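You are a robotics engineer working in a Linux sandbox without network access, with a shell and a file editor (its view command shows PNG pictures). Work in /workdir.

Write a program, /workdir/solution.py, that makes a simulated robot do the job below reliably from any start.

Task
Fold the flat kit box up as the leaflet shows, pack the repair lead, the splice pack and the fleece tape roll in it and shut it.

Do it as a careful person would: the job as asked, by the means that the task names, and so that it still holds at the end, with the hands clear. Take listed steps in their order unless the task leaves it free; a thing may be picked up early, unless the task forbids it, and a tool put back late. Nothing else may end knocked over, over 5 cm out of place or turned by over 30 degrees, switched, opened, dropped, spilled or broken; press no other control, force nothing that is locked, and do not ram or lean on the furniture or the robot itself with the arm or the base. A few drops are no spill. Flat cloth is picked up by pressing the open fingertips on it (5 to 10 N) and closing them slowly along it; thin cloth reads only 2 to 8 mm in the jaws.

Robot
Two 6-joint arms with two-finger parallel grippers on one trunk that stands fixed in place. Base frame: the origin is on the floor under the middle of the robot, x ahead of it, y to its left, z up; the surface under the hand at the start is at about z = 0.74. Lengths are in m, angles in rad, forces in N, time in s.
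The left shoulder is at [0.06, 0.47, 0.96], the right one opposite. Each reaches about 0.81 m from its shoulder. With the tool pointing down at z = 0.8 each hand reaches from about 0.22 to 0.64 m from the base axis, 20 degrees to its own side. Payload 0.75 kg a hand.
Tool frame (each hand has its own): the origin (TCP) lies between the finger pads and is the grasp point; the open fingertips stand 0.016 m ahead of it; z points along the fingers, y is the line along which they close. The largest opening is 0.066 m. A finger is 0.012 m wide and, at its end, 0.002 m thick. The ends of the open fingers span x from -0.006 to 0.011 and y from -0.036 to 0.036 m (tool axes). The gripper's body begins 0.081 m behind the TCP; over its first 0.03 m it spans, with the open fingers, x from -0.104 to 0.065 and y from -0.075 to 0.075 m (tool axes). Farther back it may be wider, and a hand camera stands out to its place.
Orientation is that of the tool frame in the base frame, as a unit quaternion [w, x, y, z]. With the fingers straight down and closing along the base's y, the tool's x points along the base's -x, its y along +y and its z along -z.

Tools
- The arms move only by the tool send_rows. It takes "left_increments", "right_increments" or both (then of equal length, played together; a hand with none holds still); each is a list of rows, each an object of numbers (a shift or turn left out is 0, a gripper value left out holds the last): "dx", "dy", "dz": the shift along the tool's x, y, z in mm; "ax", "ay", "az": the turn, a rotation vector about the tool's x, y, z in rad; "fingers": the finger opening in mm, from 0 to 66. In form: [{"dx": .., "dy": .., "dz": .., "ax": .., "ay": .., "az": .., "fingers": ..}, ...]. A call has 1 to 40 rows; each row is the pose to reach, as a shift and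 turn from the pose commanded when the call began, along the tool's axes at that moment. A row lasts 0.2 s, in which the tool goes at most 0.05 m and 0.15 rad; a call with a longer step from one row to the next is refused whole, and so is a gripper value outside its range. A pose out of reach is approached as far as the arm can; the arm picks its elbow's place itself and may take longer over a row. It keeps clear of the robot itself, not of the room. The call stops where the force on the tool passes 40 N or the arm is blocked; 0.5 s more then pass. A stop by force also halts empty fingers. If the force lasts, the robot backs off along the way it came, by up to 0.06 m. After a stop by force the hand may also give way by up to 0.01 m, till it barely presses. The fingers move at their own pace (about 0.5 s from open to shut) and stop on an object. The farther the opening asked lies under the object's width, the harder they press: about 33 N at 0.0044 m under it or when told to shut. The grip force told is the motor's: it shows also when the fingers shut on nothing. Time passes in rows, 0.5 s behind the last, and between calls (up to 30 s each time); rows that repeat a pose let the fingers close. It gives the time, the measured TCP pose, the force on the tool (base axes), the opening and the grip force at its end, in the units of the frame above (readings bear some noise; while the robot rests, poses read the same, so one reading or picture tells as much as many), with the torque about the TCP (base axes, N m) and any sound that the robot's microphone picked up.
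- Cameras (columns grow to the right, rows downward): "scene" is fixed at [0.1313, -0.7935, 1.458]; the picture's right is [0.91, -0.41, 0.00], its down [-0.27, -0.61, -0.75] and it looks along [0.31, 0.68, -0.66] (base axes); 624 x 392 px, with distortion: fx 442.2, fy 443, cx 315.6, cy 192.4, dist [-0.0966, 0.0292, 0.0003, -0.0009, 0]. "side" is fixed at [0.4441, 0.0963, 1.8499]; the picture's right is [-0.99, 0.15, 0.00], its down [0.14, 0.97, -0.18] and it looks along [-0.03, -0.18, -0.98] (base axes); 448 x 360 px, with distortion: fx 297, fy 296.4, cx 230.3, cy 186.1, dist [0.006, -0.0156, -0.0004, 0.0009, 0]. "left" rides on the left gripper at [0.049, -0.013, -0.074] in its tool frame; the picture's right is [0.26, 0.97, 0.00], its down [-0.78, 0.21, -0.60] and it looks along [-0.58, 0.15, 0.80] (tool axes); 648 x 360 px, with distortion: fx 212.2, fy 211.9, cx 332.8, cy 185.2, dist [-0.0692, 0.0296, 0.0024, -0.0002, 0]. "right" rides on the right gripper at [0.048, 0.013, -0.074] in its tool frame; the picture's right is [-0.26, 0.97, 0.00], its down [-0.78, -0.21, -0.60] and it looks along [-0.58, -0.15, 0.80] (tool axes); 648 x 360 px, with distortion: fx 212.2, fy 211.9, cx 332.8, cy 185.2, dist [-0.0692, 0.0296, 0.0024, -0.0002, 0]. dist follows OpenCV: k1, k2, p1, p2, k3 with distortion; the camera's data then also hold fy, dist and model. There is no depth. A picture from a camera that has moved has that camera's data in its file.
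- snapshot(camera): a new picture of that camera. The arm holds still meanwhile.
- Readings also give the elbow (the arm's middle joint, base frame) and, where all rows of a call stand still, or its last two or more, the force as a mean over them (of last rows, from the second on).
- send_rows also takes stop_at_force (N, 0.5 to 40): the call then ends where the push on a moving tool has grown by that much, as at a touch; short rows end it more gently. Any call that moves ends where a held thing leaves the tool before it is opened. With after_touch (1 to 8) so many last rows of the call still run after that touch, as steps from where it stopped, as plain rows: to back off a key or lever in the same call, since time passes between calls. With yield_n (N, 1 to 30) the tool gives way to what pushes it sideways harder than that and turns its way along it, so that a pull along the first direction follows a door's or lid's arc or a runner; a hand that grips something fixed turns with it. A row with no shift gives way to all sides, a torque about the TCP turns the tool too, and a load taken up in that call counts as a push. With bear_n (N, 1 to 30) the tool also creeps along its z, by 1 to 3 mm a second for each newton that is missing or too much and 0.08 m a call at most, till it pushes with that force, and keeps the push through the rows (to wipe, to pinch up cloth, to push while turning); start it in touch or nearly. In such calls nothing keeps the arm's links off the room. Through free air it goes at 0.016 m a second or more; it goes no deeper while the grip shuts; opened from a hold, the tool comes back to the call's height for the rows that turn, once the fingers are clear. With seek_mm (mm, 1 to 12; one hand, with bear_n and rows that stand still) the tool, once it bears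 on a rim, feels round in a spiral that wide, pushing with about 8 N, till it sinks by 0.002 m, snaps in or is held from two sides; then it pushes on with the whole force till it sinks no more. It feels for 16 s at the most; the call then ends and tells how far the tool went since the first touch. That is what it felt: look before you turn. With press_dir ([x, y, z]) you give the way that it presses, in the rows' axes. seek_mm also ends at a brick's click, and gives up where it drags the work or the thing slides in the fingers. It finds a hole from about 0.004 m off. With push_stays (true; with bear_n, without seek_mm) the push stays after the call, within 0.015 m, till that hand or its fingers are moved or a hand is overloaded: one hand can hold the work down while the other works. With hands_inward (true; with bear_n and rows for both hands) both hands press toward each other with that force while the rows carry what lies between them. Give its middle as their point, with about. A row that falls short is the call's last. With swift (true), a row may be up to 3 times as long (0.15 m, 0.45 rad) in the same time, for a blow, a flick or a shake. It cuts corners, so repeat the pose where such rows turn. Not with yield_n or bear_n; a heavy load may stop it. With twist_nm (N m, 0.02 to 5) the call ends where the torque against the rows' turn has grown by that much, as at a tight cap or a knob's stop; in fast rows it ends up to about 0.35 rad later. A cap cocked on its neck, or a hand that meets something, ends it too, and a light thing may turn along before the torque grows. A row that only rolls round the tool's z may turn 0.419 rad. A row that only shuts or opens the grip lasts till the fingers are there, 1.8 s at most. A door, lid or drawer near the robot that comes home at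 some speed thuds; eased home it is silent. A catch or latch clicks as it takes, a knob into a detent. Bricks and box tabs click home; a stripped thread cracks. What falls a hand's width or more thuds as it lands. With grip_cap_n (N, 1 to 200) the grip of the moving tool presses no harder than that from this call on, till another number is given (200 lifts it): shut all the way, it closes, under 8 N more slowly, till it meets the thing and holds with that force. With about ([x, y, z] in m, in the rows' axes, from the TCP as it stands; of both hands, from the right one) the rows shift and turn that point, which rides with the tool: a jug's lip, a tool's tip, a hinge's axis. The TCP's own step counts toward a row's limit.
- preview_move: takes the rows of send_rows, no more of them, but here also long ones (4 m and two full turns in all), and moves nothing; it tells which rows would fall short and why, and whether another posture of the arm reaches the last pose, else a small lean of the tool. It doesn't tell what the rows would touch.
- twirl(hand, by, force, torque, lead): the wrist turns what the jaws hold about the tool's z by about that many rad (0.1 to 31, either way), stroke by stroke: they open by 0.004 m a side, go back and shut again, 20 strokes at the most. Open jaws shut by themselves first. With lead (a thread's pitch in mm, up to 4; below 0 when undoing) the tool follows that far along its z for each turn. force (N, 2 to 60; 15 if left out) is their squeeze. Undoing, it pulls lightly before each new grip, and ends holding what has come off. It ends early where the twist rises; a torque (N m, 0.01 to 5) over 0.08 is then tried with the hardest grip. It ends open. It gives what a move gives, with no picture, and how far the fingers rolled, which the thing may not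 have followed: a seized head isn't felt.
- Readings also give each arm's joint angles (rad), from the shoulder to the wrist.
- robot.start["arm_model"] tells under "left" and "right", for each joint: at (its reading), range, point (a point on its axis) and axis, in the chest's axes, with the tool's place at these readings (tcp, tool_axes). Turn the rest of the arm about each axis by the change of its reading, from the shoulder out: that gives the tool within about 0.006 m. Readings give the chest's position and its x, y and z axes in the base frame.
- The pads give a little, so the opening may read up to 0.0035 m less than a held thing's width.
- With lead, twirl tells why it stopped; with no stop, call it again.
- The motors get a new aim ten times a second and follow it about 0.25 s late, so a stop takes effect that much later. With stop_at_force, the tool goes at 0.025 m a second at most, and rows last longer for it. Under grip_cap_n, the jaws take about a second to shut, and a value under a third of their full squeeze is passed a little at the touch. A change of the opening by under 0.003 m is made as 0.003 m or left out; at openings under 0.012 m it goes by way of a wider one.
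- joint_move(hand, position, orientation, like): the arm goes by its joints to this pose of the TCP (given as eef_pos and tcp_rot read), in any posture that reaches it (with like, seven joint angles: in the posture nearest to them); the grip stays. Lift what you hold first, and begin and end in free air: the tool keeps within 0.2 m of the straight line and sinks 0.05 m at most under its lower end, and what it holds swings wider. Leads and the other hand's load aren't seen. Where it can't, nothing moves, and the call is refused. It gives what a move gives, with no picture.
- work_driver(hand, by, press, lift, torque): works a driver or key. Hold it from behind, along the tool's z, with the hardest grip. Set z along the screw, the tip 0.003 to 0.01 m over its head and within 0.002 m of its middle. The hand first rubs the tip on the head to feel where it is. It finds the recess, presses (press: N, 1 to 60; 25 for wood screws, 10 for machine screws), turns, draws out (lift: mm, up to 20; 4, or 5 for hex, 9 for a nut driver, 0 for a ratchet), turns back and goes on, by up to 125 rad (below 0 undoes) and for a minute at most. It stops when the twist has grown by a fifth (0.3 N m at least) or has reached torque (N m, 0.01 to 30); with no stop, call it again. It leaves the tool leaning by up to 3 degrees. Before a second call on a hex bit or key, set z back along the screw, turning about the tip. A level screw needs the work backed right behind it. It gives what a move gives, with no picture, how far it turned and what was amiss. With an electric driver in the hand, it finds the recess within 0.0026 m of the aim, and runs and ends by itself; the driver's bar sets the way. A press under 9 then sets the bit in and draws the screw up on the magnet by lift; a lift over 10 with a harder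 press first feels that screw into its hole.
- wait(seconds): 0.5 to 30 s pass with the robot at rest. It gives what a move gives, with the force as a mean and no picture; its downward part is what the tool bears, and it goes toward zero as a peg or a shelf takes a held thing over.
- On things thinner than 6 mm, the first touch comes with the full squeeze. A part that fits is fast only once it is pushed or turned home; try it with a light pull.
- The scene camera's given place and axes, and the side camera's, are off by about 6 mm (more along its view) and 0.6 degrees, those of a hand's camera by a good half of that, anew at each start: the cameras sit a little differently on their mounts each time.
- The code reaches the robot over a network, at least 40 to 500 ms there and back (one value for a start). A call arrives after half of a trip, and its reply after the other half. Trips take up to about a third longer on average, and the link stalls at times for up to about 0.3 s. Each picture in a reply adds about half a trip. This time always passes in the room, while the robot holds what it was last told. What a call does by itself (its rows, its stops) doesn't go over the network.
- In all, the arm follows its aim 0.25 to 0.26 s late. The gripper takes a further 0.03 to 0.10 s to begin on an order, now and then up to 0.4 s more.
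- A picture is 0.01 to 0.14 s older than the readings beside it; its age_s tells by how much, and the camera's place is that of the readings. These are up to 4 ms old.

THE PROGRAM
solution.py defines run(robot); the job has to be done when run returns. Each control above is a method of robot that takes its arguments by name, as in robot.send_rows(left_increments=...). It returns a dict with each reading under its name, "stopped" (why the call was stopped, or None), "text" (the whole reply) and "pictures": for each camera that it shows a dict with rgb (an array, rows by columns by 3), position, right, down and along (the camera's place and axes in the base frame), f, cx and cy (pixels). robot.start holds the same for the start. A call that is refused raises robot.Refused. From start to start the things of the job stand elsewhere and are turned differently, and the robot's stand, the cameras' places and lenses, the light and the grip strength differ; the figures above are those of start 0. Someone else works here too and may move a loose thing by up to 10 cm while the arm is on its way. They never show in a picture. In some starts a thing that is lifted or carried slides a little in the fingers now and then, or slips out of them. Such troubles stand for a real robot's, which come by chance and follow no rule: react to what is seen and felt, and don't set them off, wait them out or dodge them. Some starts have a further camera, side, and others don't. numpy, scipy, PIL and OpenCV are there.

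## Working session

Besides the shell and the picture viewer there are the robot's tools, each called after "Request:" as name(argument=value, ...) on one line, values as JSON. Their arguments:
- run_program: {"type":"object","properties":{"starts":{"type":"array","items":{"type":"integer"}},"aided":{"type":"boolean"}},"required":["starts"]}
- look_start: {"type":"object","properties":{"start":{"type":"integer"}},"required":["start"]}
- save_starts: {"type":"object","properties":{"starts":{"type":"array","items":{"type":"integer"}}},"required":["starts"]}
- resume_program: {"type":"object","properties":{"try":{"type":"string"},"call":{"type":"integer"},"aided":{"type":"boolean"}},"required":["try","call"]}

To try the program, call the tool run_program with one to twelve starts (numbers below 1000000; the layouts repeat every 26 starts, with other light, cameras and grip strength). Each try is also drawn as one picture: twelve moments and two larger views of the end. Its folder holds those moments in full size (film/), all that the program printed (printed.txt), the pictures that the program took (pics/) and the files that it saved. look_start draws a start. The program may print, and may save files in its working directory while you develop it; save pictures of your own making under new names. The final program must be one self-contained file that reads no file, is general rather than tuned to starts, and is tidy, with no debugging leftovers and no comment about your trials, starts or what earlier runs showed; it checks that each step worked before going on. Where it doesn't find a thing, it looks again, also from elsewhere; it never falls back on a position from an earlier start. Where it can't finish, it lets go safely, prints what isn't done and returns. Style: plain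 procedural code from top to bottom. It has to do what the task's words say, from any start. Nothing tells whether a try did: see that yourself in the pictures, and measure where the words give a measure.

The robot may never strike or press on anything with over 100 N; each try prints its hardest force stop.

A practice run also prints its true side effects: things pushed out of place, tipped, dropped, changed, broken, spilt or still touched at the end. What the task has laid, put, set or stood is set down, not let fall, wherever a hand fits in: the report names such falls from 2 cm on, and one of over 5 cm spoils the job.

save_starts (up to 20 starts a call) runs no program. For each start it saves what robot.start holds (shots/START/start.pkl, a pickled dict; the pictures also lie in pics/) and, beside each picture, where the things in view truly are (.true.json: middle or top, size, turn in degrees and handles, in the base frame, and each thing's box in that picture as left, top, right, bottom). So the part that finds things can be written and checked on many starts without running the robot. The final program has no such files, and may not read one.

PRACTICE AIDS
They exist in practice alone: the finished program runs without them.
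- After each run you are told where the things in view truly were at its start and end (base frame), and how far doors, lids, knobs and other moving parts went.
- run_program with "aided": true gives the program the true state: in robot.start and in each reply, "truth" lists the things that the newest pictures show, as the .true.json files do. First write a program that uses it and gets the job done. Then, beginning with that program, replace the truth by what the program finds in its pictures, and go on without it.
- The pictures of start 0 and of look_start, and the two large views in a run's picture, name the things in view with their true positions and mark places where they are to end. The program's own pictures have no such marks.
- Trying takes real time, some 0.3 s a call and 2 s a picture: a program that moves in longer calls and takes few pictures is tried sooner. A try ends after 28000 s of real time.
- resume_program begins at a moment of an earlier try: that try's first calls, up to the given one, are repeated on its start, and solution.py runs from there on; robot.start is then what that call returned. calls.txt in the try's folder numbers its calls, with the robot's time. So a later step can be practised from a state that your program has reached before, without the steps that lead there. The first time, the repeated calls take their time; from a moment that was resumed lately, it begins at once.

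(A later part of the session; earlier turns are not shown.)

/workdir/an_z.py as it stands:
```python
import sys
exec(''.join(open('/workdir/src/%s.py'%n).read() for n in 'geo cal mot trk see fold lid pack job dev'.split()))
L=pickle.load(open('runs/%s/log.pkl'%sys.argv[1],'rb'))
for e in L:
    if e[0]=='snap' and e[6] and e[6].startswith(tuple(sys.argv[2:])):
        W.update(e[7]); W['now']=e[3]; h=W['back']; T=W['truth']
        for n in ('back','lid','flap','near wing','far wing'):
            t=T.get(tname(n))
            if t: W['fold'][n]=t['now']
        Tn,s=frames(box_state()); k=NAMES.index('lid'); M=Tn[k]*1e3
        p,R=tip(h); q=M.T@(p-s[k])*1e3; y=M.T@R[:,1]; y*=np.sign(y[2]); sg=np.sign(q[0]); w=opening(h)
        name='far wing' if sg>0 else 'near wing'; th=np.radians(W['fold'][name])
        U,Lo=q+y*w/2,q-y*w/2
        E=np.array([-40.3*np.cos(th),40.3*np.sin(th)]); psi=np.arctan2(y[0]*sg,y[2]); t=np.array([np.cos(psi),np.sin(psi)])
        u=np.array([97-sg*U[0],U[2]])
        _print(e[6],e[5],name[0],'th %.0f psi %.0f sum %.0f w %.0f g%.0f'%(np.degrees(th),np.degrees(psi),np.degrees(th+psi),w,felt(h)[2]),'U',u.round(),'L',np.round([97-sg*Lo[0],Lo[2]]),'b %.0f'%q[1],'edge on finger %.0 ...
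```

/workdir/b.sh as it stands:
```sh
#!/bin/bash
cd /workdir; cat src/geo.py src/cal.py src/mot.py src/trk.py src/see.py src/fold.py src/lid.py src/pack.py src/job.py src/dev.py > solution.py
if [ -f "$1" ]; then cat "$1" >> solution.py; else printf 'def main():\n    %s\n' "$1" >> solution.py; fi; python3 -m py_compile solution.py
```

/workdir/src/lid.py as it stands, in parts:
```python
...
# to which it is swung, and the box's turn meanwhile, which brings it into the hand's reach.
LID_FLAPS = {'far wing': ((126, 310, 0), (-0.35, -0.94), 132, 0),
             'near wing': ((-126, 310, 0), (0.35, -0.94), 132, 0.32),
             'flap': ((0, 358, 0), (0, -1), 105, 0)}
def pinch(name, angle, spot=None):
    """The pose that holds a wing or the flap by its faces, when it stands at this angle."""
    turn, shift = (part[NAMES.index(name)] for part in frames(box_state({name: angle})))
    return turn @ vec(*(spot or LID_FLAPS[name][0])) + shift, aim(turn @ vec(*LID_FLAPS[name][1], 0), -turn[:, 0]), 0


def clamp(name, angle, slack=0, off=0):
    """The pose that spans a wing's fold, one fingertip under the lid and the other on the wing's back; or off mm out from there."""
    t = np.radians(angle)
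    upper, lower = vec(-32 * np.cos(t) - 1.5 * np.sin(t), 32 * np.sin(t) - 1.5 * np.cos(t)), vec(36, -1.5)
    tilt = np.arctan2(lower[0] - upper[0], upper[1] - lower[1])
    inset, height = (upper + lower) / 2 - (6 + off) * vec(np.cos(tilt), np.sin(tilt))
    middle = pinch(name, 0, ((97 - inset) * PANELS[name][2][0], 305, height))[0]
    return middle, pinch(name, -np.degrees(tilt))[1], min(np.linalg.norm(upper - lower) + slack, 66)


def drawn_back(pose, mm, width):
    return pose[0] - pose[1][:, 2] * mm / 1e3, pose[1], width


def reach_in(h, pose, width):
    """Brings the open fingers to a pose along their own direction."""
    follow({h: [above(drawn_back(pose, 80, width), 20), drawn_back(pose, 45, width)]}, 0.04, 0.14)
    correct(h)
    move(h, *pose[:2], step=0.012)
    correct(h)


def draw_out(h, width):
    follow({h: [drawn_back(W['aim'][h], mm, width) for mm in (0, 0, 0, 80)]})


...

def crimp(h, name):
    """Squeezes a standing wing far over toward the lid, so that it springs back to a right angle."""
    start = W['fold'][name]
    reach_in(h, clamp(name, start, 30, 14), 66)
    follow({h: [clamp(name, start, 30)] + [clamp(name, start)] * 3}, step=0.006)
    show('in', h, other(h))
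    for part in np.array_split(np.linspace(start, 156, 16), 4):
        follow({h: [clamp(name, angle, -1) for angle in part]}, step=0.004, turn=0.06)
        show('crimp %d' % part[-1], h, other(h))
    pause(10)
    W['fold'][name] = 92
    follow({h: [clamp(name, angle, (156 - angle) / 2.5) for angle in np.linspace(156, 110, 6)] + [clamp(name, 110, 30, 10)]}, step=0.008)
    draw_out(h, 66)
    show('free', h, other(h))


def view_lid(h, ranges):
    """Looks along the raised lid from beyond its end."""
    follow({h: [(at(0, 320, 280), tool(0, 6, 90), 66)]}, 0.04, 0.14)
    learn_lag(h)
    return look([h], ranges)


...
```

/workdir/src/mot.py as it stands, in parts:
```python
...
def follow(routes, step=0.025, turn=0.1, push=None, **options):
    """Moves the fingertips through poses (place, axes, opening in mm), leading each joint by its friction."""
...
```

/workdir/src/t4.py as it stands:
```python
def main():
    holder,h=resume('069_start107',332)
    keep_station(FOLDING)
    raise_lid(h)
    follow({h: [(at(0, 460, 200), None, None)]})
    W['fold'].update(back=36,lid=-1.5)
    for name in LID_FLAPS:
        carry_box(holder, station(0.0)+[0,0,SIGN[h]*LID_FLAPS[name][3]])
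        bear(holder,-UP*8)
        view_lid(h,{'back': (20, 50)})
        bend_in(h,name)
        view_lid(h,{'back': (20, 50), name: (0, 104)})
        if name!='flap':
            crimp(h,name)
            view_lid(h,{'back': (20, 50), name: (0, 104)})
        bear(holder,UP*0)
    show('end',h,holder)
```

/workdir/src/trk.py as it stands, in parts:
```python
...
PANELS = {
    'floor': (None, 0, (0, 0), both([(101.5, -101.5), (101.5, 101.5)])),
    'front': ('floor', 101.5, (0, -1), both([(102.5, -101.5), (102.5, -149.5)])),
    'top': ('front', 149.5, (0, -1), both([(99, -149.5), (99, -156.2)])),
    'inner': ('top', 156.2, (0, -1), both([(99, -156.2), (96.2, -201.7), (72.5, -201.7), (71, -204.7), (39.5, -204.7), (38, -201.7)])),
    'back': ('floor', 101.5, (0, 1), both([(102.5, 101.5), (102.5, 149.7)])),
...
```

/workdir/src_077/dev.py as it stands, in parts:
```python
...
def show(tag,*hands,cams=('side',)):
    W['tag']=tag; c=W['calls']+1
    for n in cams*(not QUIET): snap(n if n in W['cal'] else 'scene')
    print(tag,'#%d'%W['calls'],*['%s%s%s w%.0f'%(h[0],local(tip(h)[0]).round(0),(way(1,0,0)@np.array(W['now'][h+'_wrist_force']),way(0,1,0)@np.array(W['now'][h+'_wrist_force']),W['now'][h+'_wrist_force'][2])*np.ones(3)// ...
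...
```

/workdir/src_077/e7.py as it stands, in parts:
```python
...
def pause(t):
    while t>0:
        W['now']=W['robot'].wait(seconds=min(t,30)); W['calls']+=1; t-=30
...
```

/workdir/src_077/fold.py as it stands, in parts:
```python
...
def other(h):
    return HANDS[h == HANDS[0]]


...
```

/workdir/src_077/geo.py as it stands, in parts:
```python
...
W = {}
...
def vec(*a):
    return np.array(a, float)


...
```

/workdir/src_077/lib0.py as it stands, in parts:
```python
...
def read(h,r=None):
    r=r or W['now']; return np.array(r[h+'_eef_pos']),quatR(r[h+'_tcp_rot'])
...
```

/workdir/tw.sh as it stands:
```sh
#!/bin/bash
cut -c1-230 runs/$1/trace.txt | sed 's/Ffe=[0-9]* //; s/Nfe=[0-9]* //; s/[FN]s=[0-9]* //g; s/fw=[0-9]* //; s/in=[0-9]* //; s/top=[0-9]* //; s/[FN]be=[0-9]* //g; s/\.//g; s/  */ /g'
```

Request:
resume_program(try="069_start107", call=332, aided=true)

```text
start 107: the program ran to its end; ended at 753 s after 120 calls; force stops 0; side effects: kit box front is still touched; kit box inner is still touched; picture: runs/086_start107/film.png
truly, at the start (base frame, m): flat kit box middle [0.447, 0.177, 0.741], turned 166.0 degrees; repair lead middle [0.337, 0.4, 0.75], turned 61.0 degrees; flat kit box inside top [0.447, 0.175, 0.743], turned 166.0 degrees; splice pack middle [0.569, 0.456, 0.751], turned 167.0 degrees; fleece tape roll middle [0.436, -0.308, 0.749], turned 92.0 degrees; flat kit box right lid wing middle [0.275, -0.038, 0.741], turned to 0.0 degrees (shut 90.0, open 0.0); flat kit box right back ear middle [0.296, 0.085, 0.741], turned to 0.0 degrees (shut 90.0, open 0.0); flat kit box right front ear middle [0.355, 0.33, 0.741], turned to -0.0 degrees (shut 90.0, open 0.0); flat kit box lid middle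 [0.389, -0.063, 0.741], turned to 0.0 degrees (shut 90.0, open 0.0); flat kit box back wall middle [0.417, 0.054, 0.741], turned to -0.0 degrees (shut 90.0, open 0.0); flat kit box inner wall middle [0.49, 0.352, 0.741], turned to 0.0 degrees (shut 90.0, open 0.0); flat kit box lid flap middle [0.361, -0.175, 0.741], turned to 0.0 degrees (shut 90.0, open 0.0); flat kit box wall top middle [0.483, 0.325, 0.741], turned to -0.0 degrees (shut 90.0, open 0.0); flat kit box right side middle [0.325, 0.206, 0.741], turned to 0.0 degrees (shut 90.0, open 0.0); flat kit box front wall middle [0.477, 0.299, 0.741], turned to -0.0 degrees (shut 90.0, open 0.0); flat kit box left lid wing middle [0.501, -0.093, 0.741], turned to 0.0 degrees (shut 90.0, open 0.0)
truly, at the end (base frame, m): flat kit box middle [0.403, 0.001, 0.743], turned -179.0 degrees; repair lead middle [0.359, 0.46, 0.75], turned 1.0 degrees; flat kit box inside top [0.403, 0.0, 0.744], turned -179.0 degrees; splice pack middle [0.569, 0.456, 0.751], turned 167.0 degrees; fleece tape roll middle [0.441, -0.419, 0.749], turned 69.0 degrees; flat kit box front wall middle [0.402, 0.103, 0.768], turned to 89.5 degrees (shut 90.0, open 0.0); flat kit box inner wall middle [0.402, 0.096, 0.769], turned to 96.1 degrees (shut 90.0, open 0.0); flat kit box wall top middle [0.402, 0.099, 0.792], turned to 84.4 degrees (shut 90.0, open 0.0); flat kit box left side middle [0.504, 0.002, 0.767], turned to 90.1 degrees (shut 90.0, open 0.0); flat kit box right side middle [0.301, 0.0, 0.767], turned to 89.7 degrees (shut 90.0, open 0.0); flat kit box lid flap middle [0.405, -0.303, 0.892], turned to 59.1 degrees (shut 90.0, open 0.0); flat kit box left back ear middle [0.478, -0.094, 0.766], turned to 96.2 degrees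 (shut 90.0, open 0.0); flat kit box right back ear middle [0.329, -0.098, 0.766], turned to 90.6 degrees (shut 90.0, open 0.0); flat kit box back wall middle [0.404, -0.12, 0.755], turned to 34.1 degrees (shut 90.0, open 0.0); flat kit box lid middle [0.405, -0.222, 0.82], turned to -1.1 degrees (shut 90.0, open 0.0); flat kit box left lid wing middle [0.506, -0.214, 0.838], turned to 77.1 degrees (shut 90.0, open 0.0)
truly, parts that move: flat kit box right lid wing turns from 90 (shut) to 0 (open) degrees: 0 at the start, 0 to 134.6 on the way, 81.9 at the end; flat kit box right back ear turns from 90 (shut) to 0 (open) degrees: 0 at the start, 0 to 91 on the way, 90.6 at the end; flat kit box right front ear turns from 90 (shut) to 0 (open) degrees: -0 at the start, -0 to 89.9 on the way, 89.6 at the end; flat kit box lid turns from 90 (shut) to 0 (open) degrees: 0 at the start, -4.1 to 14.4 on the way, -1.1 at the end; flat kit box back wall turns from 90 (shut) to 0 (open) degrees: -0 at the start, -0 to 37.8 on the way, 34.1 at the end; flat kit box inner wall turns from 90 (shut) to 0 (open) degrees: 0 at the start, 0 to 100 on the way, 96.1 at the end; flat kit box lid flap turns from 90 (shut) to 0 (open) degrees: 0 at the start, 0 to 100.8 on the way, 59.1 at the end; flat kit box wall top turns from 90 (shut) to 0 (open) degrees: -0 at the start, -0 to 84.6 on the way, 84.4 at the end
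```

```bash
cd /workdir && ./tw.sh 086_start107 | tail -42; python3 an_z.py 086_start107 in crimp
```

```text
fit #343 q079 401 49 1793 d2 -0 -07
 front #352 w83 g27 F8
under #355 r[ 1 344 30][-9 2 6] w50 l[ 1 -102 14][11 8 -9] w8 Flw=1 |401 52 766 179 t13
lid #358 r[ -2 286 164][ -1 2 -10] w50 l[ 1 -96 14][-9 -9 3] w8 Flw=1 flap=1 lid=14 |401 46 747 180 t2
lid #360 r[ -1 73 210][-9 8 2] w50 l[ 1 -96 14][-8 -7 3] w8 Flw=1 flap=1 lid=11 |401 46 746 180 t1
lid #363 r[ -4 419 144][-2 -2 -8] w50 l[ 0 -96 12][-3 -4 2] w8 bw=37 flap=1 |400 46 742 180 t0
fit #368 q060 402 3 1797 d3 3 -03 ba 37/37
pinch #372 r[124 269 125][-6 -3 -9] w2 l[ -4 -96 11][ 3 3 11] w8 bw=36 flap=1 lid=-1 |399 0 743 -180 t1
swing #374 r[ 77 258 143][15 -4 -7] w2 l[ -4 -97 12][ 2 2 12] w8 Flw=130 bw=38 lid=-4 |397 0 744 180 t2
free #378 r[109 303 216][-1 -2 -8] w30 l[ -5 -96 12][ 2 2 11] w8 Flw=76 bw=37 lid=-1 |397 0 741 -180 t0
fit #380 q069 399 4 1797 d2 4 -03 ba 36/37 fawi 75/76
in #384 r[ 86 261 120][16 0 -9] w56 l[ -2 -95 11][ 1 1 11] w8 Flw=76 bw=37 lid=-2 |397 1 741 -180 t0
crimp 91 #386 r[ 83 261 122][-1 -1 -9] w48 l[ -3 -95 11][ 1 1 12] w8 Flw=83 bw=38 lid=-1 |395 0 742 179 t0
crimp 112 #388 r[ 79 262 124][ 5 0 -8] w39 l[ -3 -95 11][ 0 1 11] w8 Flw=88 bw=38 lid=-1 |392 0 742 178 t0
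crimp 134 #390 r[ 75 264 123][ 0 0 -7] w27 l[ -3 -95 11][ 1 1 12] w8 Flw=102 bw=37 lid=-2 |391 0 741 177 t0
crimp 156 #392 r[ 71 266 120][18 1 -1] w17 l[ -3 -95 11][ 0 0 13] w8 Flw=127 bw=37 lid=-2 |391 0 741 177 t0
free #396 r[109 336 153][-16 -4 3] w66 l[ -3 -95 11][ 1 0 12] w8 Flw=77 bw=38 lid=-2 |389 0 741 177 t0
fit #398 q068 392 0 1764 d3 0 -06 ba 38/38 fawi 78/77
 resync [ 0 -7 19 0 0 0] #402 w660 g0 F19
fit #403 q072 401 -1 1978 d3 1 -02 ba 36/36
pinch #407 r[-126 269 116][ 9 -1 -3] w2 l[ -3 -98 11][-2 -5 12] w8 bw=36 lid=-2 |398 -2 742 -162 t0
swing #409 r[-74 259 142][-13 -3 -1] w2 l[ -3 -98 11][-1 -4 11] w8 Flw=77 Nlw=129 lid=-4 |399 -2 746 -161 t3
free #413 r[-108 303 212][ 2 -1 -9] w30 l[ -3 -97 11][ 1 -1 12] w8 Nlw=76 bw=34 lid=-1 |398 -3 741 -162 t0
fit #415 q073 400 -2 1981 d2 1 01 ba 34/34 newi 77/76
in #419 r[-80 269 118][ 3 3 -8] w55 l[ -1 -98 11][ 0 0 12] w8 Flw=77 Nlw=83 lid=-1 |398 -2 741 -161 t0
crimp 92 #421 r[-86 266 115][ 7 5 -10] w48 l[ -1 -98 11][ 1 0 12] w8 Flw=77 Nlw=82 lid=-1 |398 -2 741 -161 t0
crimp 113 #423 r[-82 265 115][ 4 4 -9] w39 l[ -1 -98 11][ 5 9 13] w8 Flw=77 Nlw=96 lid=-1 |399 -2 741 -161 t0
crimp 134 #425 r[-77 267 113][ 6 7 -7] w28 l[ -1 -98 11][ 3 8 12] w8 Flw=77 Nlw=112 lid=-1 |400 -1 741 -160 t0
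crimp 156 #427 r[-70 269 113][-8 -1 0] w18 l[ -1 -98 11][ 3 7 12] w8 Flw=77 Nlw=134 lid=-1 |402 -1 742 -160 t0
free #431 r[-106 339 143][-1 -2 -9] w66 l[ -1 -98 11][ 2 2 11] w8 Nlw=82 bw=35 lid=-1 |402 -1 741 -159 t0
fit #433 q069 404 2 2005 d2 3 -05 ba 34/35 newi 84/82
fit #438 q073 405 1 1807 d3 0 -03 ba 35/35
pinch #442 r[ -1 313 142][10 1 0] w2 l[ -2 -98 11][ 6 7 11] w8 Flw=77 Nlw=82 lid=-1 |402 1 741 -179 t0
swing #444 r[ 2 288 152][-13 11 1] w2 l[ -3 -98 10][ 5 5 10] w8 Flw=77 Nlw=82 flap=100 |403 1 741 -179 t0
free #448 r[ -1 297 229][ 1 0 -8] w30 l[ -2 -99 11][ 2 3 12] w8 Flw=77 Nlw=82 flap=59 |402 2 741 -179 t0
fit #450 q081 404 2 1810 d2 0 -00 ba 34/34 fl 55/59
end #452 r[ 0 323 281][ 1 -2 -7] w66 l[ -0 -98 12][-2 -1 -9] w8 Flw=77 bw=34 flap=59 lid=-1 |403 1 743 -179 t1
in 384 f th 76 psi 56 sum 132 w 56 g1 U [-12.  19.] L [ 35. -13.] b 300 edge on finger 18 M 0.01 q6 0.33
crimp 91 386 f th 83 psi 48 sum 131 w 48 g0 U [-4. 19.] L [ 32. -14.] b 301 edge on finger 15 M -0.16 q6 0.24
crimp 112 388 f th 88 psi 39 sum 127 w 39 g0 U [ 6. 18.] L [ 30. -13.] b 304 edge on finger 8 M -0.14 q6 0.11
crimp 134 390 f th 102 psi 30 sum 133 w 27 g1 U [15. 16.] L [29. -8.] b 304 edge on finger 7 M -0.14 q6 0.01
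crimp 156 392 f th 127 psi 25 sum 152 w 17 g9 U [22.  8.] L [29. -7.] b 304 edge on finger 12 M -0.03 q6 -0.08
in 419 n th 83 psi 54 sum 137 w 55 g0 U [-6. 23.] L [ 39. -10.] b 306 edge on finger 15 M -0.13 q6 -2.03
crimp 92 421 n th 82 psi 46 sum 129 w 48 g0 U [-6. 23.] L [ 29. -11.] b 301 edge on finger 13 M -0.18 q6 -1.91
crimp 113 423 n th 96 psi 37 sum 133 w 39 g0 U [ 4. 22.] L [27. -9.] b 300 edge on finger 11 M -0.20 q6 -1.76
crimp 134 425 n th 112 psi 29 sum 142 w 28 g3 U [13. 15.] L [26. -9.] b 301 edge on finger 13 M -0.28 q6 -1.62
crimp 156 427 n th 134 psi 25 sum 159 w 18 g7 U [24. 11.] L [31. -5.] b 303 edge on finger 12 M -0.11 q6 -1.53
```

```bash
cd /workdir && python3 - <<'E'
import re
s=open('src/lid.py').read()
a=s.index('def clamp('); b=s.index('def drawn_back')
s=s[:a]+'''def clamp(name, angle, slack=0, off=0):
    """The pose that spans a wing's fold, one fingertip bearing the lid and the other on the wing's edge; or off mm out from there."""
    t = np.radians(angle)
    span = vec(-41 * np.cos(t) - 1.5 * np.sin(t) - 35, 41 * np.sin(t) - 1.5 * np.cos(t) + 1.5)
    tilt = max(np.arctan2(-span[0], span[1]), 0.26)
    across, inward = vec(-np.sin(tilt), np.cos(tilt)), vec(np.cos(tilt), np.sin(tilt))
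    inset, height = vec(35, 3) + across * (span @ across) / 2 - inward * (6 + off)
    middle = pinch(name, 0, ((97 - inset) * PANELS[name][2][0], 305, height))[0]
    return middle, pinch(name, -np.degrees(tilt))[1], min(span @ across + slack, 66)


'''+s[b:]
a=s.index('def crimp('); b=s.index('def view_lid')
s=s[:a]+'''def crimp(h, name):
    """Squeezes a standing wing far over toward the lid, so that it springs back to a right angle."""
    start = W['fold'][name]
    reach_in(h, clamp(name, start, 30, 18), 66)
    follow({h: [clamp(name, start, 30)]}, step=0.006)
    show('in', h, other(h))
    follow({h: [clamp(name, start, -6)] * 4}, grip_cap_n=12)
    show('in', h, other(h))
    for part in np.array_split(np.linspace(start, 156, 16), 4):
        follow({h: [clamp(name, angle, (angle - 180) / 17) for angle in part]}, step=0.004, turn=0.06)
        show('crimp %d' % part[-1], h, other(h))
    pause(10)
    W['fold'][name] = 92
    follow({h: [clamp(name, angle, (156 - angle) / 2.5) for angle in np.linspace(156, 110, 6)] + [clamp(name, 110, 30, 10)]}, step=0.008)
    draw_out(h, 66)
    show('free', h, other(h))


'''+s[b:]
open('src/lid.py','w').write(s)
E
./b.sh src/t4.py
```

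```text
(no output)
```

Request:
resume_program(try="069_start107", call=332, aided=true)

```text
start 107: the program ran to its end; ended at 758 s after 126 calls; force stops 0; side effects: kit box front is still touched; kit box inner is still touched; picture: runs/087_start107/film.png
truly, at the start (base frame, m): flat kit box middle [0.447, 0.177, 0.741], turned 166.0 degrees; repair lead middle [0.337, 0.4, 0.75], turned 61.0 degrees; flat kit box inside top [0.447, 0.175, 0.743], turned 166.0 degrees; splice pack middle [0.569, 0.456, 0.751], turned 167.0 degrees; fleece tape roll middle [0.436, -0.308, 0.749], turned 92.0 degrees; flat kit box right lid wing middle [0.275, -0.038, 0.741], turned to 0.0 degrees (shut 90.0, open 0.0); flat kit box right back ear middle [0.296, 0.085, 0.741], turned to 0.0 degrees (shut 90.0, open 0.0); flat kit box right front ear middle [0.355, 0.33, 0.741], turned to -0.0 degrees (shut 90.0, open 0.0); flat kit box lid middle [0.389, -0.063, 0.741], turned to 0.0 degrees (shut 90.0, open 0.0); flat kit box back wall middle [0.417, 0.054, 0.741], turned to -0.0 degrees (shut 90.0, open 0.0); flat kit box inner wall middle [0.49, 0.352, 0.741], turned to 0.0 degrees (shut 90.0, open 0.0); flat kit box lid flap middle [0.361, -0.175, 0.741], turned to 0.0 degrees (shut 90.0, open 0.0); flat kit box wall top middle [0.483, 0.325, 0.741], turned to -0.0 degrees (shut 90.0, open 0.0); flat kit box right side middle [0.325, 0.206, 0.741], turned to 0.0 degrees (shut 90.0, open 0.0); flat kit box front wall middle [0.477, 0.299, 0.741], turned to -0.0 degrees (shut 90.0, open 0.0); flat kit box left lid wing middle [0.501, -0.093, 0.741], turned to 0.0 degrees (shut 90.0, open 0.0)
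truly, at the end (base frame, m): flat kit box middle [0.398, 0.001, 0.743], turned -180.0 degrees; repair lead middle [0.359, 0.46, 0.75], turned 1.0 degrees; flat kit box inside top [0.398, 0.0, 0.745], turned -180.0 degrees; splice pack middle [0.569, 0.456, 0.751], turned 167.0 degrees; fleece tape roll middle [0.441, -0.419, 0.749], turned 69.0 degrees; flat kit box inner wall middle [0.397, 0.096, 0.77], turned to 96.3 degrees (shut 90.0, open 0.0); flat kit box front wall middle [0.397, 0.103, 0.769], turned to 89.5 degrees (shut 90.0, open 0.0); flat kit box wall top middle [0.397, 0.099, 0.793], turned to 84.2 degrees (shut 90.0, open 0.0); flat kit box left side middle [0.5, 0.002, 0.768], turned to 90.1 degrees (shut 90.0, open 0.0); flat kit box lid flap middle [0.4, -0.302, 0.892], turned to 60.5 degrees (shut 90.0, open 0.0); flat kit box right side middle [0.296, 0.0, 0.768], turned to 89.7 degrees (shut 90.0, open 0.0); flat kit box left back ear middle [0.473, -0.094, 0.766], turned to 96.2 degrees (shut 90.0, open 0.0); flat kit box right back ear middle [0.324, -0.097, 0.766], turned to 90.7 degrees (shut 90.0, open 0.0); flat kit box back wall middle [0.399, -0.121, 0.755], turned to 34.1 degrees (shut 90.0, open 0.0); flat kit box lid middle [0.399, -0.222, 0.82], turned to -0.9 degrees (shut 90.0, open 0.0); flat kit box right lid wing middle [0.303, -0.215, 0.838], turned to 92.9 degrees (shut 90.0, open 0.0)
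truly, parts that move: flat kit box right lid wing turns from 90 (shut) to 0 (open) degrees: 0 at the start, 0 to 155.5 on the way, 92.9 at the end; flat kit box right back ear turns from 90 (shut) to 0 (open) degrees: 0 at the start, 0 to 91 on the way, 90.7 at the end; flat kit box right front ear turns from 90 (shut) to 0 (open) degrees: -0 at the start, -0 to 89.9 on the way, 89.6 at the end; flat kit box lid turns from 90 (shut) to 0 (open) degrees: 0 at the start, -4.2 to 14.3 on the way, -0.9 at the end; flat kit box back wall turns from 90 (shut) to 0 (open) degrees: -0 at the start, -0 to 90.6 on the way, 34.1 at the end; flat kit box inner wall turns from 90 (shut) to 0 (open) degrees: 0 at the start, 0 to 100.5 on the way, 96.3 at the end; flat kit box lid flap turns from 90 (shut) to 0 (open) degrees: 0 at the start, -1.9 to 103.2 on the way, 60.5 at the end; flat kit box wall top turns from 90 (shut) to 0 (open) degrees: -0 at the start, -0 to 84.4 on the way, 84.2 at the end
```

```bash
cd /workdir && ./tw.sh 087_start107 | tail -n +8 | head -34; python3 an_z.py 087_start107 in crimp
```

```text
pinch #372 r[122 266 121][-2 -4 -9] w2 l[ 2 -97 14][ 1 1 14] w8 bw=36 flap=1 lid=-1 |395 -2 743 180 t1
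swing #374 r[ 78 258 143][15 -6 -8] w2 l[ 1 -97 13][ 2 2 14] w8 Flw=130 bw=36 flap=-2 lid=-4 |393 -3 746 179 t3
free #378 r[110 301 213][ 0 -1 -9] w30 l[ 1 -96 14][ 0 1 14] w8 Flw=76 bw=35 flap=-2 lid=-2 |393 -3 741 179 t0
fit #380 q069 396 0 1791 d3 3 01 ba 34/35 fawi 75/76
in #384 r[ 88 261 123][14 1 -9] w66 l[ 3 -95 14][ 0 1 13] w8 Flw=76 bw=35 flap=-2 lid=-2 |393 -3 741 179 t0
in #388 r[ 88 259 123][ 2 0 -7] w57 l[ 3 -96 14][ 0 1 11] w8 Flw=77 bw=36 flap=-2 lid=-2 |393 -2 741 179 t0
crimp 91 #390 r[ 87 260 127][ 5 -1 -9] w52 l[ 2 -96 14][ 0 1 13] w8 Flw=85 bw=37 flap=-2 lid=-2 |392 -2 742 179 t0
crimp 112 #392 r[ 81 260 128][ 2 0 -8] w41 l[ 1 -97 13][ 0 1 12] w8 Flw=98 bw=37 flap=-2 lid=-2 |390 -1 741 178 t0
crimp 134 #394 r[ 77 263 125][ 8 1 -1] w30 l[ 1 -97 14][ 1 0 12] w8 Flw=114 bw=36 flap=-2 lid=-2 |389 -1 741 178 t0
crimp 156 #396 r[ 72 267 118][7 1 3] w19 l[ 0 -98 14][ 0 0 12] w8 Flw=131 bw=35 flap=-2 lid=-2 |388 -1 741 177 t0
free #400 r[112 331 158][-17 -3 2] w65 l[ 0 -98 13][ 5 6 14] w8 Flw=81 bw=38 flap=-1 lid=-1 |388 -1 741 177 t0
fit #402 q069 391 0 1773 d3 1 03 ba 38/38 fawi 83/81
fit #407 q073 395 -3 1971 d2 0 01 ba 36/36
pinch #411 r[-123 271 123][-8 -3 2] w2 l[ 3 -97 14][ 0 -3 13] w8 bw=37 flap=-1 lid=-2 |394 -3 742 -162 t0
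swing #413 r[-74 260 139][-12 -3 -1] w2 l[ 3 -98 13][ 0 -1 13] w8 Flw=81 Nlw=130 flap=-1 lid=-4 |393 -3 742 -162 t0
free #417 r[-108 303 212][ 0 -2 -8] w30 l[ 2 -98 13][ 0 0 14] w8 Nlw=76 bw=35 flap=-1 lid=-1 |393 -3 741 -163 t0
fit #419 q073 396 -2 1971 d3 1 01 ba 35/35 newi 76/76
in #423 r[-86 259 133][-2 0 -9] w66 l[ 2 -98 13][ 1 0 13] w8 Flw=80 Nlw=76 flap=-1 lid=-1 |393 -3 741 -163 t0
in #425 r[-84 259 134][-1 0 -2] w62 l[ 2 -98 13][ 0 -1 15] w8 Flw=80 Nlw=78 flap=-1 lid=-2 |393 -3 742 -163 t0
crimp 92 #427 r[-82 259 133][ 9 4 -2] w54 l[ 2 -98 13][ 0 -1 14] w8 Flw=80 Nlw=94 flap=-1 lid=-2 |392 -3 741 -163 t0
crimp 113 #429 r[-75 260 133][10 4 -3] w43 l[ 2 -98 13][ 0 -1 14] w8 Flw=80 Nlw=116 flap=-1 lid=-2 |392 -3 741 -163 t0
crimp 134 #431 r[-71 261 130][ 6 5 -2] w32 l[ 2 -98 13][ 0 -1 14] w8 Flw=80 Nlw=135 bw=37 flap=-1 lid=-2 |392 -4 741 -163 t0
crimp 156 #433 r[-67 265 125][-9 -4 3] w18 l[ 1 -98 13][ 0 -1 14] w8 Flw=80 Nlw=155 bw=37 flap=-1 lid=-2 |392 -3 742 -163 t0
free #437 r[-109 331 162][ -1 -3 -10] w64 l[ 1 -98 13][ 0 0 14] w8 Nlw=93 bw=35 flap=-1 lid=-2 |393 -3 741 -162 t0
fit #439 q071 395 -3 1975 d2 0 -05 ba 35/35 newi 95/93
fit #444 q070 400 2 1802 d3 1 02 ba 35/35
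pinch #448 r[ -0 315 142][ 7 1 -1] w2 l[ 2 -98 13][ 5 6 12] w8 Flw=80 Nlw=93 lid=-2 |397 1 741 -180 t0
swing #450 r[ 1 289 150][-12 12 2] w2 l[ 2 -98 13][ 3 4 12] w8 Flw=80 Nlw=93 flap=103 |397 2 741 -180 t0
free #454 r[ 1 293 229][ 1 1 -8] w30 l[ 1 -99 13][ 2 2 11] w8 Flw=80 Nlw=93 flap=60 |397 2 741 -180 t0
fit #456 q082 399 3 1802 d2 1 02 ba 34/34 fl 56/60
end #458 r[ 2 320 280][ 0 -1 -7] w66 l[ 4 -97 16][ 0 -1 -8] w8 Nlw=93 bw=34 flap=60 |398 1 743 -180 t1
in 384 f th 76 psi 50 sum 126 w 66 g0 U [-16.  33.] L [34. -9.] b 302 edge on finger 8 M 0.06 q6 0.23
in 388 f th 77 psi 50 sum 127 w 57 g0 U [-13.  29.] L [31. -8.] b 301 edge on finger 10 M 0.04 q6 0.22
crimp 91 390 f th 85 psi 40 sum 124 w 52 g0 U [-6. 29.] L [ 27. -10.] b 304 edge on finger 9 M -0.13 q6 0.11
crimp 112 392 f th 98 psi 27 sum 125 w 41 g1 U [ 6. 29.] L [25. -8.] b 304 edge on finger 4 M -0.09 q6 -0.05
crimp 134 394 f th 114 psi 14 sum 128 w 30 g1 U [16. 24.] L [23. -5.] b 304 edge on finger 3 M -0.13 q6 -0.23
crimp 156 396 f th 131 psi 14 sum 146 w 19 g6 U [22. 14.] L [27. -4.] b 304 edge on finger 8 M -0.09 q6 -0.25
in 423 n th 76 psi 49 sum 125 w 66 g0 U [-14.  42.] L [36. -2.] b 305 edge on finger 1 M -0.19 q6 -1.93
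in 425 n th 78 psi 48 sum 126 w 62 g10 U [-10.  44.] L [36.  1.] b 306 edge on finger -1 M 0.26 q6 -1.92
crimp 92 427 n th 94 psi 38 sum 132 w 54 g10 U [-1. 43.] L [32.  0.] b 305 edge on finger 2 M 0.18 q6 -1.76
crimp 113 429 n th 116 psi 26 sum 141 w 43 g10 U [12. 41.] L [31.  2.] b 306 edge on finger 2 M 0.04 q6 -1.54
crimp 134 431 n th 135 psi 14 sum 149 w 32 g6 U [22. 27.] L [30. -4.] b 306 edge on finger 6 M -0.07 q6 -1.32
crimp 156 433 n th 155 psi 15 sum 171 w 18 g4 U [27. 14.] L [32. -4.] b 306 edge on finger 10 M 0.15 q6 -1.34
```

```bash
cd /workdir && python3 - <<'E'
s=open('src/lid.py').read()
s=s.replace("inset, height = vec(35, 3) + across * (span @ across) / 2 - inward * (6 + off)","inset, height = vec(35, 11) + across * (span @ across) / 2 - inward * 6 - off * vec(0.45, 0.9)")
s=s.replace("reach_in(h, clamp(name, start, 30, 18), 66)","reach_in(h, clamp(name, start, 30, 26), 66)")
s=s.replace("[clamp(name, 110, 30, 10)]","[clamp(name, 110, 30, 22)]")
s=s.replace("follow({h: [clamp(name, start, -6)] * 4}, grip_cap_n=12)","follow({h: [clamp(name, start, -8)] * 4}, grip_cap_n=12)")
s=s.replace("(angle - 180) / 17)","(angle - 172) / 12)")
open('src/lid.py','w').write(s)
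E
./b.sh src/t4.py
```

```text
(no output)
```

Request:
resume_program(try="069_start107", call=332, aided=true)

```text
start 107: the program ran to its end; ended at 761 s after 128 calls; force stops 0; side effects: kit box front is still touched; kit box inner is still touched; picture: runs/088_start107/film.png
truly, at the start (base frame, m): flat kit box middle [0.447, 0.177, 0.741], turned 166.0 degrees; repair lead middle [0.337, 0.4, 0.75], turned 61.0 degrees; flat kit box inside top [0.447, 0.175, 0.743], turned 166.0 degrees; splice pack middle [0.569, 0.456, 0.751], turned 167.0 degrees; fleece tape roll middle [0.436, -0.308, 0.749], turned 92.0 degrees; flat kit box right lid wing middle [0.275, -0.038, 0.741], turned to 0.0 degrees (shut 90.0, open 0.0); flat kit box right back ear middle [0.296, 0.085, 0.741], turned to 0.0 degrees (shut 90.0, open 0.0); flat kit box right front ear middle [0.355, 0.33, 0.741], turned to -0.0 degrees (shut 90.0, open 0.0); flat kit box lid middle [0.389, -0.063, 0.741], turned to 0.0 degrees (shut 90.0, open 0.0); flat kit box back wall middle [0.417, 0.054, 0.741], turned to -0.0 degrees (shut 90.0, open 0.0); flat kit box inner wall middle [0.49, 0.352, 0.741], turned to 0.0 degrees (shut 90.0, open 0.0); flat kit box lid flap middle [0.361, -0.175, 0.741], turned to 0.0 degrees (shut 90.0, open 0.0); flat kit box wall top middle [0.483, 0.325, 0.741], turned to -0.0 degrees (shut 90.0, open 0.0); flat kit box right side middle [0.325, 0.206, 0.741], turned to 0.0 degrees (shut 90.0, open 0.0); flat kit box front wall middle [0.477, 0.299, 0.741], turned to -0.0 degrees (shut 90.0, open 0.0); flat kit box left lid wing middle [0.501, -0.093, 0.741], turned to 0.0 degrees (shut 90.0, open 0.0)
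truly, at the end (base frame, m): flat kit box middle [0.401, 0.0, 0.742], turned -180.0 degrees; repair lead middle [0.359, 0.46, 0.75], turned 1.0 degrees; flat kit box inside top [0.401, -0.002, 0.744], turned -180.0 degrees; splice pack middle [0.569, 0.456, 0.751], turned 167.0 degrees; fleece tape roll middle [0.441, -0.419, 0.749], turned 69.0 degrees; flat kit box inner wall middle [0.4, 0.095, 0.768], turned to 96.8 degrees (shut 90.0, open 0.0); flat kit box front wall middle [0.4, 0.101, 0.768], turned to 89.5 degrees (shut 90.0, open 0.0); flat kit box wall top middle [0.4, 0.098, 0.792], turned to 83.8 degrees (shut 90.0, open 0.0); flat kit box lid flap middle [0.402, -0.299, 0.897], turned to 60.8 degrees (shut 90.0, open 0.0); flat kit box left side middle [0.502, 0.0, 0.767], turned to 90.1 degrees (shut 90.0, open 0.0); flat kit box right side middle [0.299, -0.001, 0.767], turned to 89.7 degrees (shut 90.0, open 0.0); flat kit box left back ear middle [0.476, -0.095, 0.765], turned to 96.2 degrees (shut 90.0, open 0.0); flat kit box right back ear middle [0.327, -0.099, 0.766], turned to 90.7 degrees (shut 90.0, open 0.0); flat kit box back wall middle [0.401, -0.122, 0.755], turned to 35.4 degrees (shut 90.0, open 0.0); flat kit box lid middle [0.402, -0.221, 0.823], turned to -0.8 degrees (shut 90.0, open 0.0); flat kit box right lid wing middle [0.302, -0.214, 0.84], turned to 81.2 degrees (shut 90.0, open 0.0)
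truly, parts that move: flat kit box right lid wing turns from 90 (shut) to 0 (open) degrees: 0 at the start, -0.2 to 134.2 on the way, 81.2 at the end; flat kit box right back ear turns from 90 (shut) to 0 (open) degrees: 0 at the start, 0 to 91 on the way, 90.7 at the end; flat kit box right front ear turns from 90 (shut) to 0 (open) degrees: -0 at the start, -0 to 89.9 on the way, 89.6 at the end; flat kit box lid turns from 90 (shut) to 0 (open) degrees: 0 at the start, -4.2 to 14.1 on the way, -0.8 at the end; flat kit box back wall turns from 90 (shut) to 0 (open) degrees: -0 at the start, -0 to 41.6 on the way, 35.4 at the end; flat kit box inner wall turns from 90 (shut) to 0 (open) degrees: 0 at the start, 0 to 100.4 on the way, 96.8 at the end; flat kit box lid flap turns from 90 (shut) to 0 (open) degrees: 0 at the start, -0.7 to 103.7 on the way, 60.8 at the end; flat kit box wall top turns from 90 (shut) to 0 (open) degrees: -0 at the start, -0 to 83.8 on the way, 83.8 at the end
```

```bash
cd /workdir && ./tw.sh 088_start107 | grep -v "^crimp\|^in" | tail -n +8 | head -34; python3 an_z.py 088_start107 in crimp
```

```text
pinch #372 r[125 269 125][-2 -2 -2] w2 l[ -2 -96 14][ 0 -3 10] w8 bw=37 flap=1 lid=-1 |401 1 742 -180 t0
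swing #374 r[ 79 256 146][15 -4 -6] w2 l[ -2 -96 13][ 1 1 11] w8 Flw=130 bw=39 lid=-4 |400 1 744 180 t1
free #378 r[111 303 216][-1 -2 -8] w30 l[ -3 -96 13][ 1 0 12] w8 Flw=76 bw=38 lid=-2 |399 1 741 -180 t0
fit #380 q069 402 2 1798 d3 1 -02 ba 37/38 fawi 77/76
free #400 r[111 328 161][-18 -3 2] w65 l[ -5 -96 13][ 0 0 11] w8 Flw=79 bw=38 |393 0 741 177 t0
fit #402 q065 396 2 1771 d3 2 01 ba 38/38 fawi 79/79
fit #407 q071 399 1 1973 d2 1 -07 ba 36/36
pinch #411 r[-126 269 124][ 3 -1 -12] w2 l[ -2 -98 13][-1 -4 11] w8 bw=37 lid=-2 |397 0 743 -162 t1
swing #413 r[-75 260 140][-13 -3 -1] w2 l[ -1 -96 13][ 0 0 13] w8 Flw=78 Nlw=129 lid=-3 |398 -1 743 -162 t1
free #417 r[-109 302 216][ 1 -2 -8] w30 l[ -1 -96 13][ 0 0 12] w8 Nlw=76 bw=35 lid=-1 |398 -1 741 -162 t0
fit #419 q073 399 0 1976 d1 1 -04 ba 35/35 newi 77/76
free #439 r[-112 334 155][-1 -2 -9] w64 l[ -0 -98 13][ 2 1 14] w8 Nlw=81 bw=38 |403 2 741 -160 t0
fit #441 q074 404 3 2000 d1 1 00 ba 38/38 newi 82/81
fit #446 q070 403 -0 1800 d3 1 00 ba 36/36
pinch #450 r[ 1 308 154][-12 -1 0] w2 l[ -2 -98 13][ 1 2 10] w8 Flw=78 Nlw=81 |400 -1 742 -180 t0
swing #452 r[ 1 285 155][-11 12 2] w2 l[ -2 -98 12][ 4 5 12] w8 Flw=78 Nlw=81 flap=103 lid=1 |400 0 741 -180 t0
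free #456 r[ -2 285 235][ 1 -1 -8] w30 l[ -3 -99 12][ 1 3 12] w8 Flw=78 Nlw=81 flap=61 |400 0 741 -180 t0
fit #458 q082 404 -0 1800 d4 -0 00 ba 36/35 fl 57/61
end #460 r[ -2 319 281][ 2 -3 -6] w66 l[ -2 -99 14][-1 0 -9] w8 Nlw=81 bw=35 flap=61 |401 0 742 -180 t0
in 384 f th 76 psi 48 sum 125 w 66 g0 U [-17.  37.] L [33. -6.] b 302 edge on finger 6 M 0.14 q6 0.30
in 388 f th 80 psi 49 sum 129 w 53 g0 U [-11.  27.] L [28. -7.] b 301 edge on finger 12 M -0.03 q6 0.31
crimp 92 390 f th 88 psi 39 sum 127 w 50 g0 U [-1. 28.] L [ 30. -11.] b 303 edge on finger 8 M -0.16 q6 0.20
crimp 113 392 f th 96 psi 26 sum 122 w 39 g1 U [11. 27.] L [28. -8.] b 304 edge on finger -1 M -0.12 q6 0.04
crimp 134 394 f th 108 psi 15 sum 123 w 30 g1 U [17. 23.] L [25. -6.] b 305 edge on finger -1 M -0.10 q6 -0.12
crimp 156 396 f th 124 psi 14 sum 138 w 19 g6 U [21. 13.] L [26. -5.] b 304 edge on finger 6 M -0.04 q6 -0.14
in 423 n th 76 psi 48 sum 124 w 66 g0 U [-14.  49.] L [34.  5.] b 307 edge on finger -4 M -0.18 q6 -1.91
in 425 n th 78 psi 47 sum 126 w 59 g11 U [-10.  48.] L [33.  8.] b 307 edge on finger -5 M 0.40 q6 -1.89
crimp 92 427 n th 98 psi 39 sum 136 w 49 g2 U [ 1. 50.] L [31. 11.] b 307 edge on finger -2 M 0.09 q6 -1.74
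crimp 113 431 n th 103 psi 26 sum 130 w 39 g1 U [10. 42.] L [27.  7.] b 306 edge on finger -2 M -0.22 q6 -1.52
crimp 134 433 n th 118 psi 15 sum 133 w 29 g2 U [21. 37.] L [28.  9.] b 306 edge on finger -2 M -0.15 q6 -1.31
crimp 156 435 n th 134 psi 15 sum 149 w 19 g7 U [24. 25.] L [29.  7.] b 306 edge on finger 5 M 0.16 q6 -1.32
```

```bash
cd /workdir && python3 - <<'E'
s=open('src/lid.py').read()
a=s.index('def clamp('); b=s.index('def drawn_back')
s=s[:a]+'''def clamp(name, angle, width, off=0):
    """The pose that spans a wing's fold, one fingertip bearing the lid and the other on the wing's edge; or off mm out from there."""
    t = np.radians(angle)
    span = vec(-40.3 * np.cos(t) - 1.5 * np.sin(t) - 39, 40.3 * np.sin(t) - 1.5 * np.cos(t) + 1.5)
    tilt = max(np.arctan2(-span[0], span[1]) - 7 / np.linalg.norm(span), 0.17)
    across, inward = vec(-np.sin(tilt), np.cos(tilt)), vec(np.cos(tilt), np.sin(tilt))
    inset, height = vec(39, 10) + across * (span @ across) / 2 - inward * 6 - off * vec(0.5, 0.85)
    middle = pinch(name, 0, ((97 - inset) * PANELS[name][2][0], 305, height))[0]
    return middle, pinch(name, -np.degrees(tilt))[1], width


'''+s[b:]
a=s.index('def crimp('); b=s.index('def view_lid')
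s=s[:a]+'''def crimp(h, name):
    """Squeezes a standing wing far over toward the lid, so that it springs back to a right angle."""
    start = W['fold'][name]
    reach_in(h, clamp(name, start, 66, 26), 66)
    follow({h: [clamp(name, start, 66)]}, step=0.006)
    show('in', h, other(h))
    follow({h: [clamp(name, start, 48)] * 4}, grip_cap_n=12)
    show('in', h, other(h))
    for part in np.array_split(np.linspace(start, 156, 16), 4):
        follow({h: [clamp(name, angle, 18) for angle in part]}, step=0.004, turn=0.06)
        show('crimp %d' % part[-1], h, other(h))
    follow({h: [clamp(name, 156, 18)] * 4}, grip_cap_n=200)
    show('crimp full', h, other(h))
    pause(10)
    W['fold'][name] = 92
    follow({h: [clamp(name, angle, 18 + (156 - angle)) for angle in np.linspace(156, 110, 6)] + [clamp(name, 110, 66, 22)]}, step=0.008)
    draw_out(h, 66)
    show('free', h, other(h))


'''+s[b:]
s=s.replace("((126, 310, 0), (-0.35, -0.94), 132, 0)","((128, 312, 0), (-0.32, -0.95), 140, 0)").replace("((-126, 310, 0), (0.35, -0.94), 132, 0.32)","((-128, 312, 0), (0.32, -0.95), 140, 0.32)")
open('src/lid.py','w').write(s)
E
./b.sh src/t4.py
```

```text
(no output)
```

Request:
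resume_program(try="069_start107", call=332, aided=true)

```text
start 107: the program ran to its end; ended at 765 s after 132 calls; force stops 0; side effects: kit box front is still touched; kit box inner is still touched; picture: runs/089_start107/film.png
truly, at the start (base frame, m): flat kit box middle [0.447, 0.177, 0.741], turned 166.0 degrees; repair lead middle [0.337, 0.4, 0.75], turned 61.0 degrees; flat kit box inside top [0.447, 0.175, 0.743], turned 166.0 degrees; splice pack middle [0.569, 0.456, 0.751], turned 167.0 degrees; fleece tape roll middle [0.436, -0.308, 0.749], turned 92.0 degrees; flat kit box right lid wing middle [0.275, -0.038, 0.741], turned to 0.0 degrees (shut 90.0, open 0.0); flat kit box right back ear middle [0.296, 0.085, 0.741], turned to 0.0 degrees (shut 90.0, open 0.0); flat kit box right front ear middle [0.355, 0.33, 0.741], turned to -0.0 degrees (shut 90.0, open 0.0); flat kit box lid middle [0.389, -0.063, 0.741], turned to 0.0 degrees (shut 90.0, open 0.0); flat kit box back wall middle [0.417, 0.054, 0.741], turned to -0.0 degrees (shut 90.0, open 0.0); flat kit box inner wall middle [0.49, 0.352, 0.741], turned to 0.0 degrees (shut 90.0, open 0.0); flat kit box lid flap middle [0.361, -0.175, 0.741], turned to 0.0 degrees (shut 90.0, open 0.0); flat kit box wall top middle [0.483, 0.325, 0.741], turned to -0.0 degrees (shut 90.0, open 0.0); flat kit box right side middle [0.325, 0.206, 0.741], turned to 0.0 degrees (shut 90.0, open 0.0); flat kit box front wall middle [0.477, 0.299, 0.741], turned to -0.0 degrees (shut 90.0, open 0.0); flat kit box left lid wing middle [0.501, -0.093, 0.741], turned to 0.0 degrees (shut 90.0, open 0.0)
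truly, at the end (base frame, m): flat kit box middle [0.399, 0.0, 0.742], turned -180.0 degrees; repair lead middle [0.359, 0.46, 0.75], turned 1.0 degrees; flat kit box inside top [0.399, -0.002, 0.743], turned -180.0 degrees; splice pack middle [0.569, 0.456, 0.751], turned 167.0 degrees; fleece tape roll middle [0.441, -0.419, 0.749], turned 69.0 degrees; flat kit box inner wall middle [0.398, 0.095, 0.767], turned to 97.1 degrees (shut 90.0, open 0.0); flat kit box front wall middle [0.398, 0.102, 0.766], turned to 89.9 degrees (shut 90.0, open 0.0); flat kit box wall top middle [0.398, 0.098, 0.79], turned to 83.5 degrees (shut 90.0, open 0.0); flat kit box left side middle [0.501, 0.001, 0.766], turned to 90.1 degrees (shut 90.0, open 0.0); flat kit box lid flap middle [0.401, -0.299, 0.898], turned to 58.9 degrees (shut 90.0, open 0.0); flat kit box right side middle [0.298, -0.001, 0.766], turned to 89.7 degrees (shut 90.0, open 0.0); flat kit box left back ear middle [0.475, -0.095, 0.765], turned to 96.2 degrees (shut 90.0, open 0.0); flat kit box right back ear middle [0.325, -0.098, 0.766], turned to 90.7 degrees (shut 90.0, open 0.0); flat kit box back wall middle [0.4, -0.121, 0.755], turned to 35.4 degrees (shut 90.0, open 0.0); flat kit box lid middle [0.401, -0.22, 0.824], turned to -0.9 degrees (shut 90.0, open 0.0); flat kit box right lid wing middle [0.306, -0.213, 0.841], turned to 95.6 degrees (shut 90.0, open 0.0)
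truly, parts that move: flat kit box right lid wing turns from 90 (shut) to 0 (open) degrees: 0 at the start, 0 to 159.5 on the way, 95.6 at the end; flat kit box right back ear turns from 90 (shut) to 0 (open) degrees: 0 at the start, 0 to 91 on the way, 90.7 at the end; flat kit box right front ear turns from 90 (shut) to 0 (open) degrees: -0 at the start, -0 to 89.9 on the way, 89.6 at the end; flat kit box lid turns from 90 (shut) to 0 (open) degrees: 0 at the start, -3.8 to 14.4 on the way, -0.9 at the end; flat kit box back wall turns from 90 (shut) to 0 (open) degrees: -0 at the start, -0 to 90.6 on the way, 35.4 at the end; flat kit box inner wall turns from 90 (shut) to 0 (open) degrees: 0 at the start, 0 to 100.2 on the way, 97.1 at the end; flat kit box lid flap turns from 90 (shut) to 0 (open) degrees: 0 at the start, -8 to 104.3 on the way, 58.9 at the end; flat kit box wall top turns from 90 (shut) to 0 (open) degrees: -0 at the start, -0 to 83.5 on the way, 83.5 at the end
```

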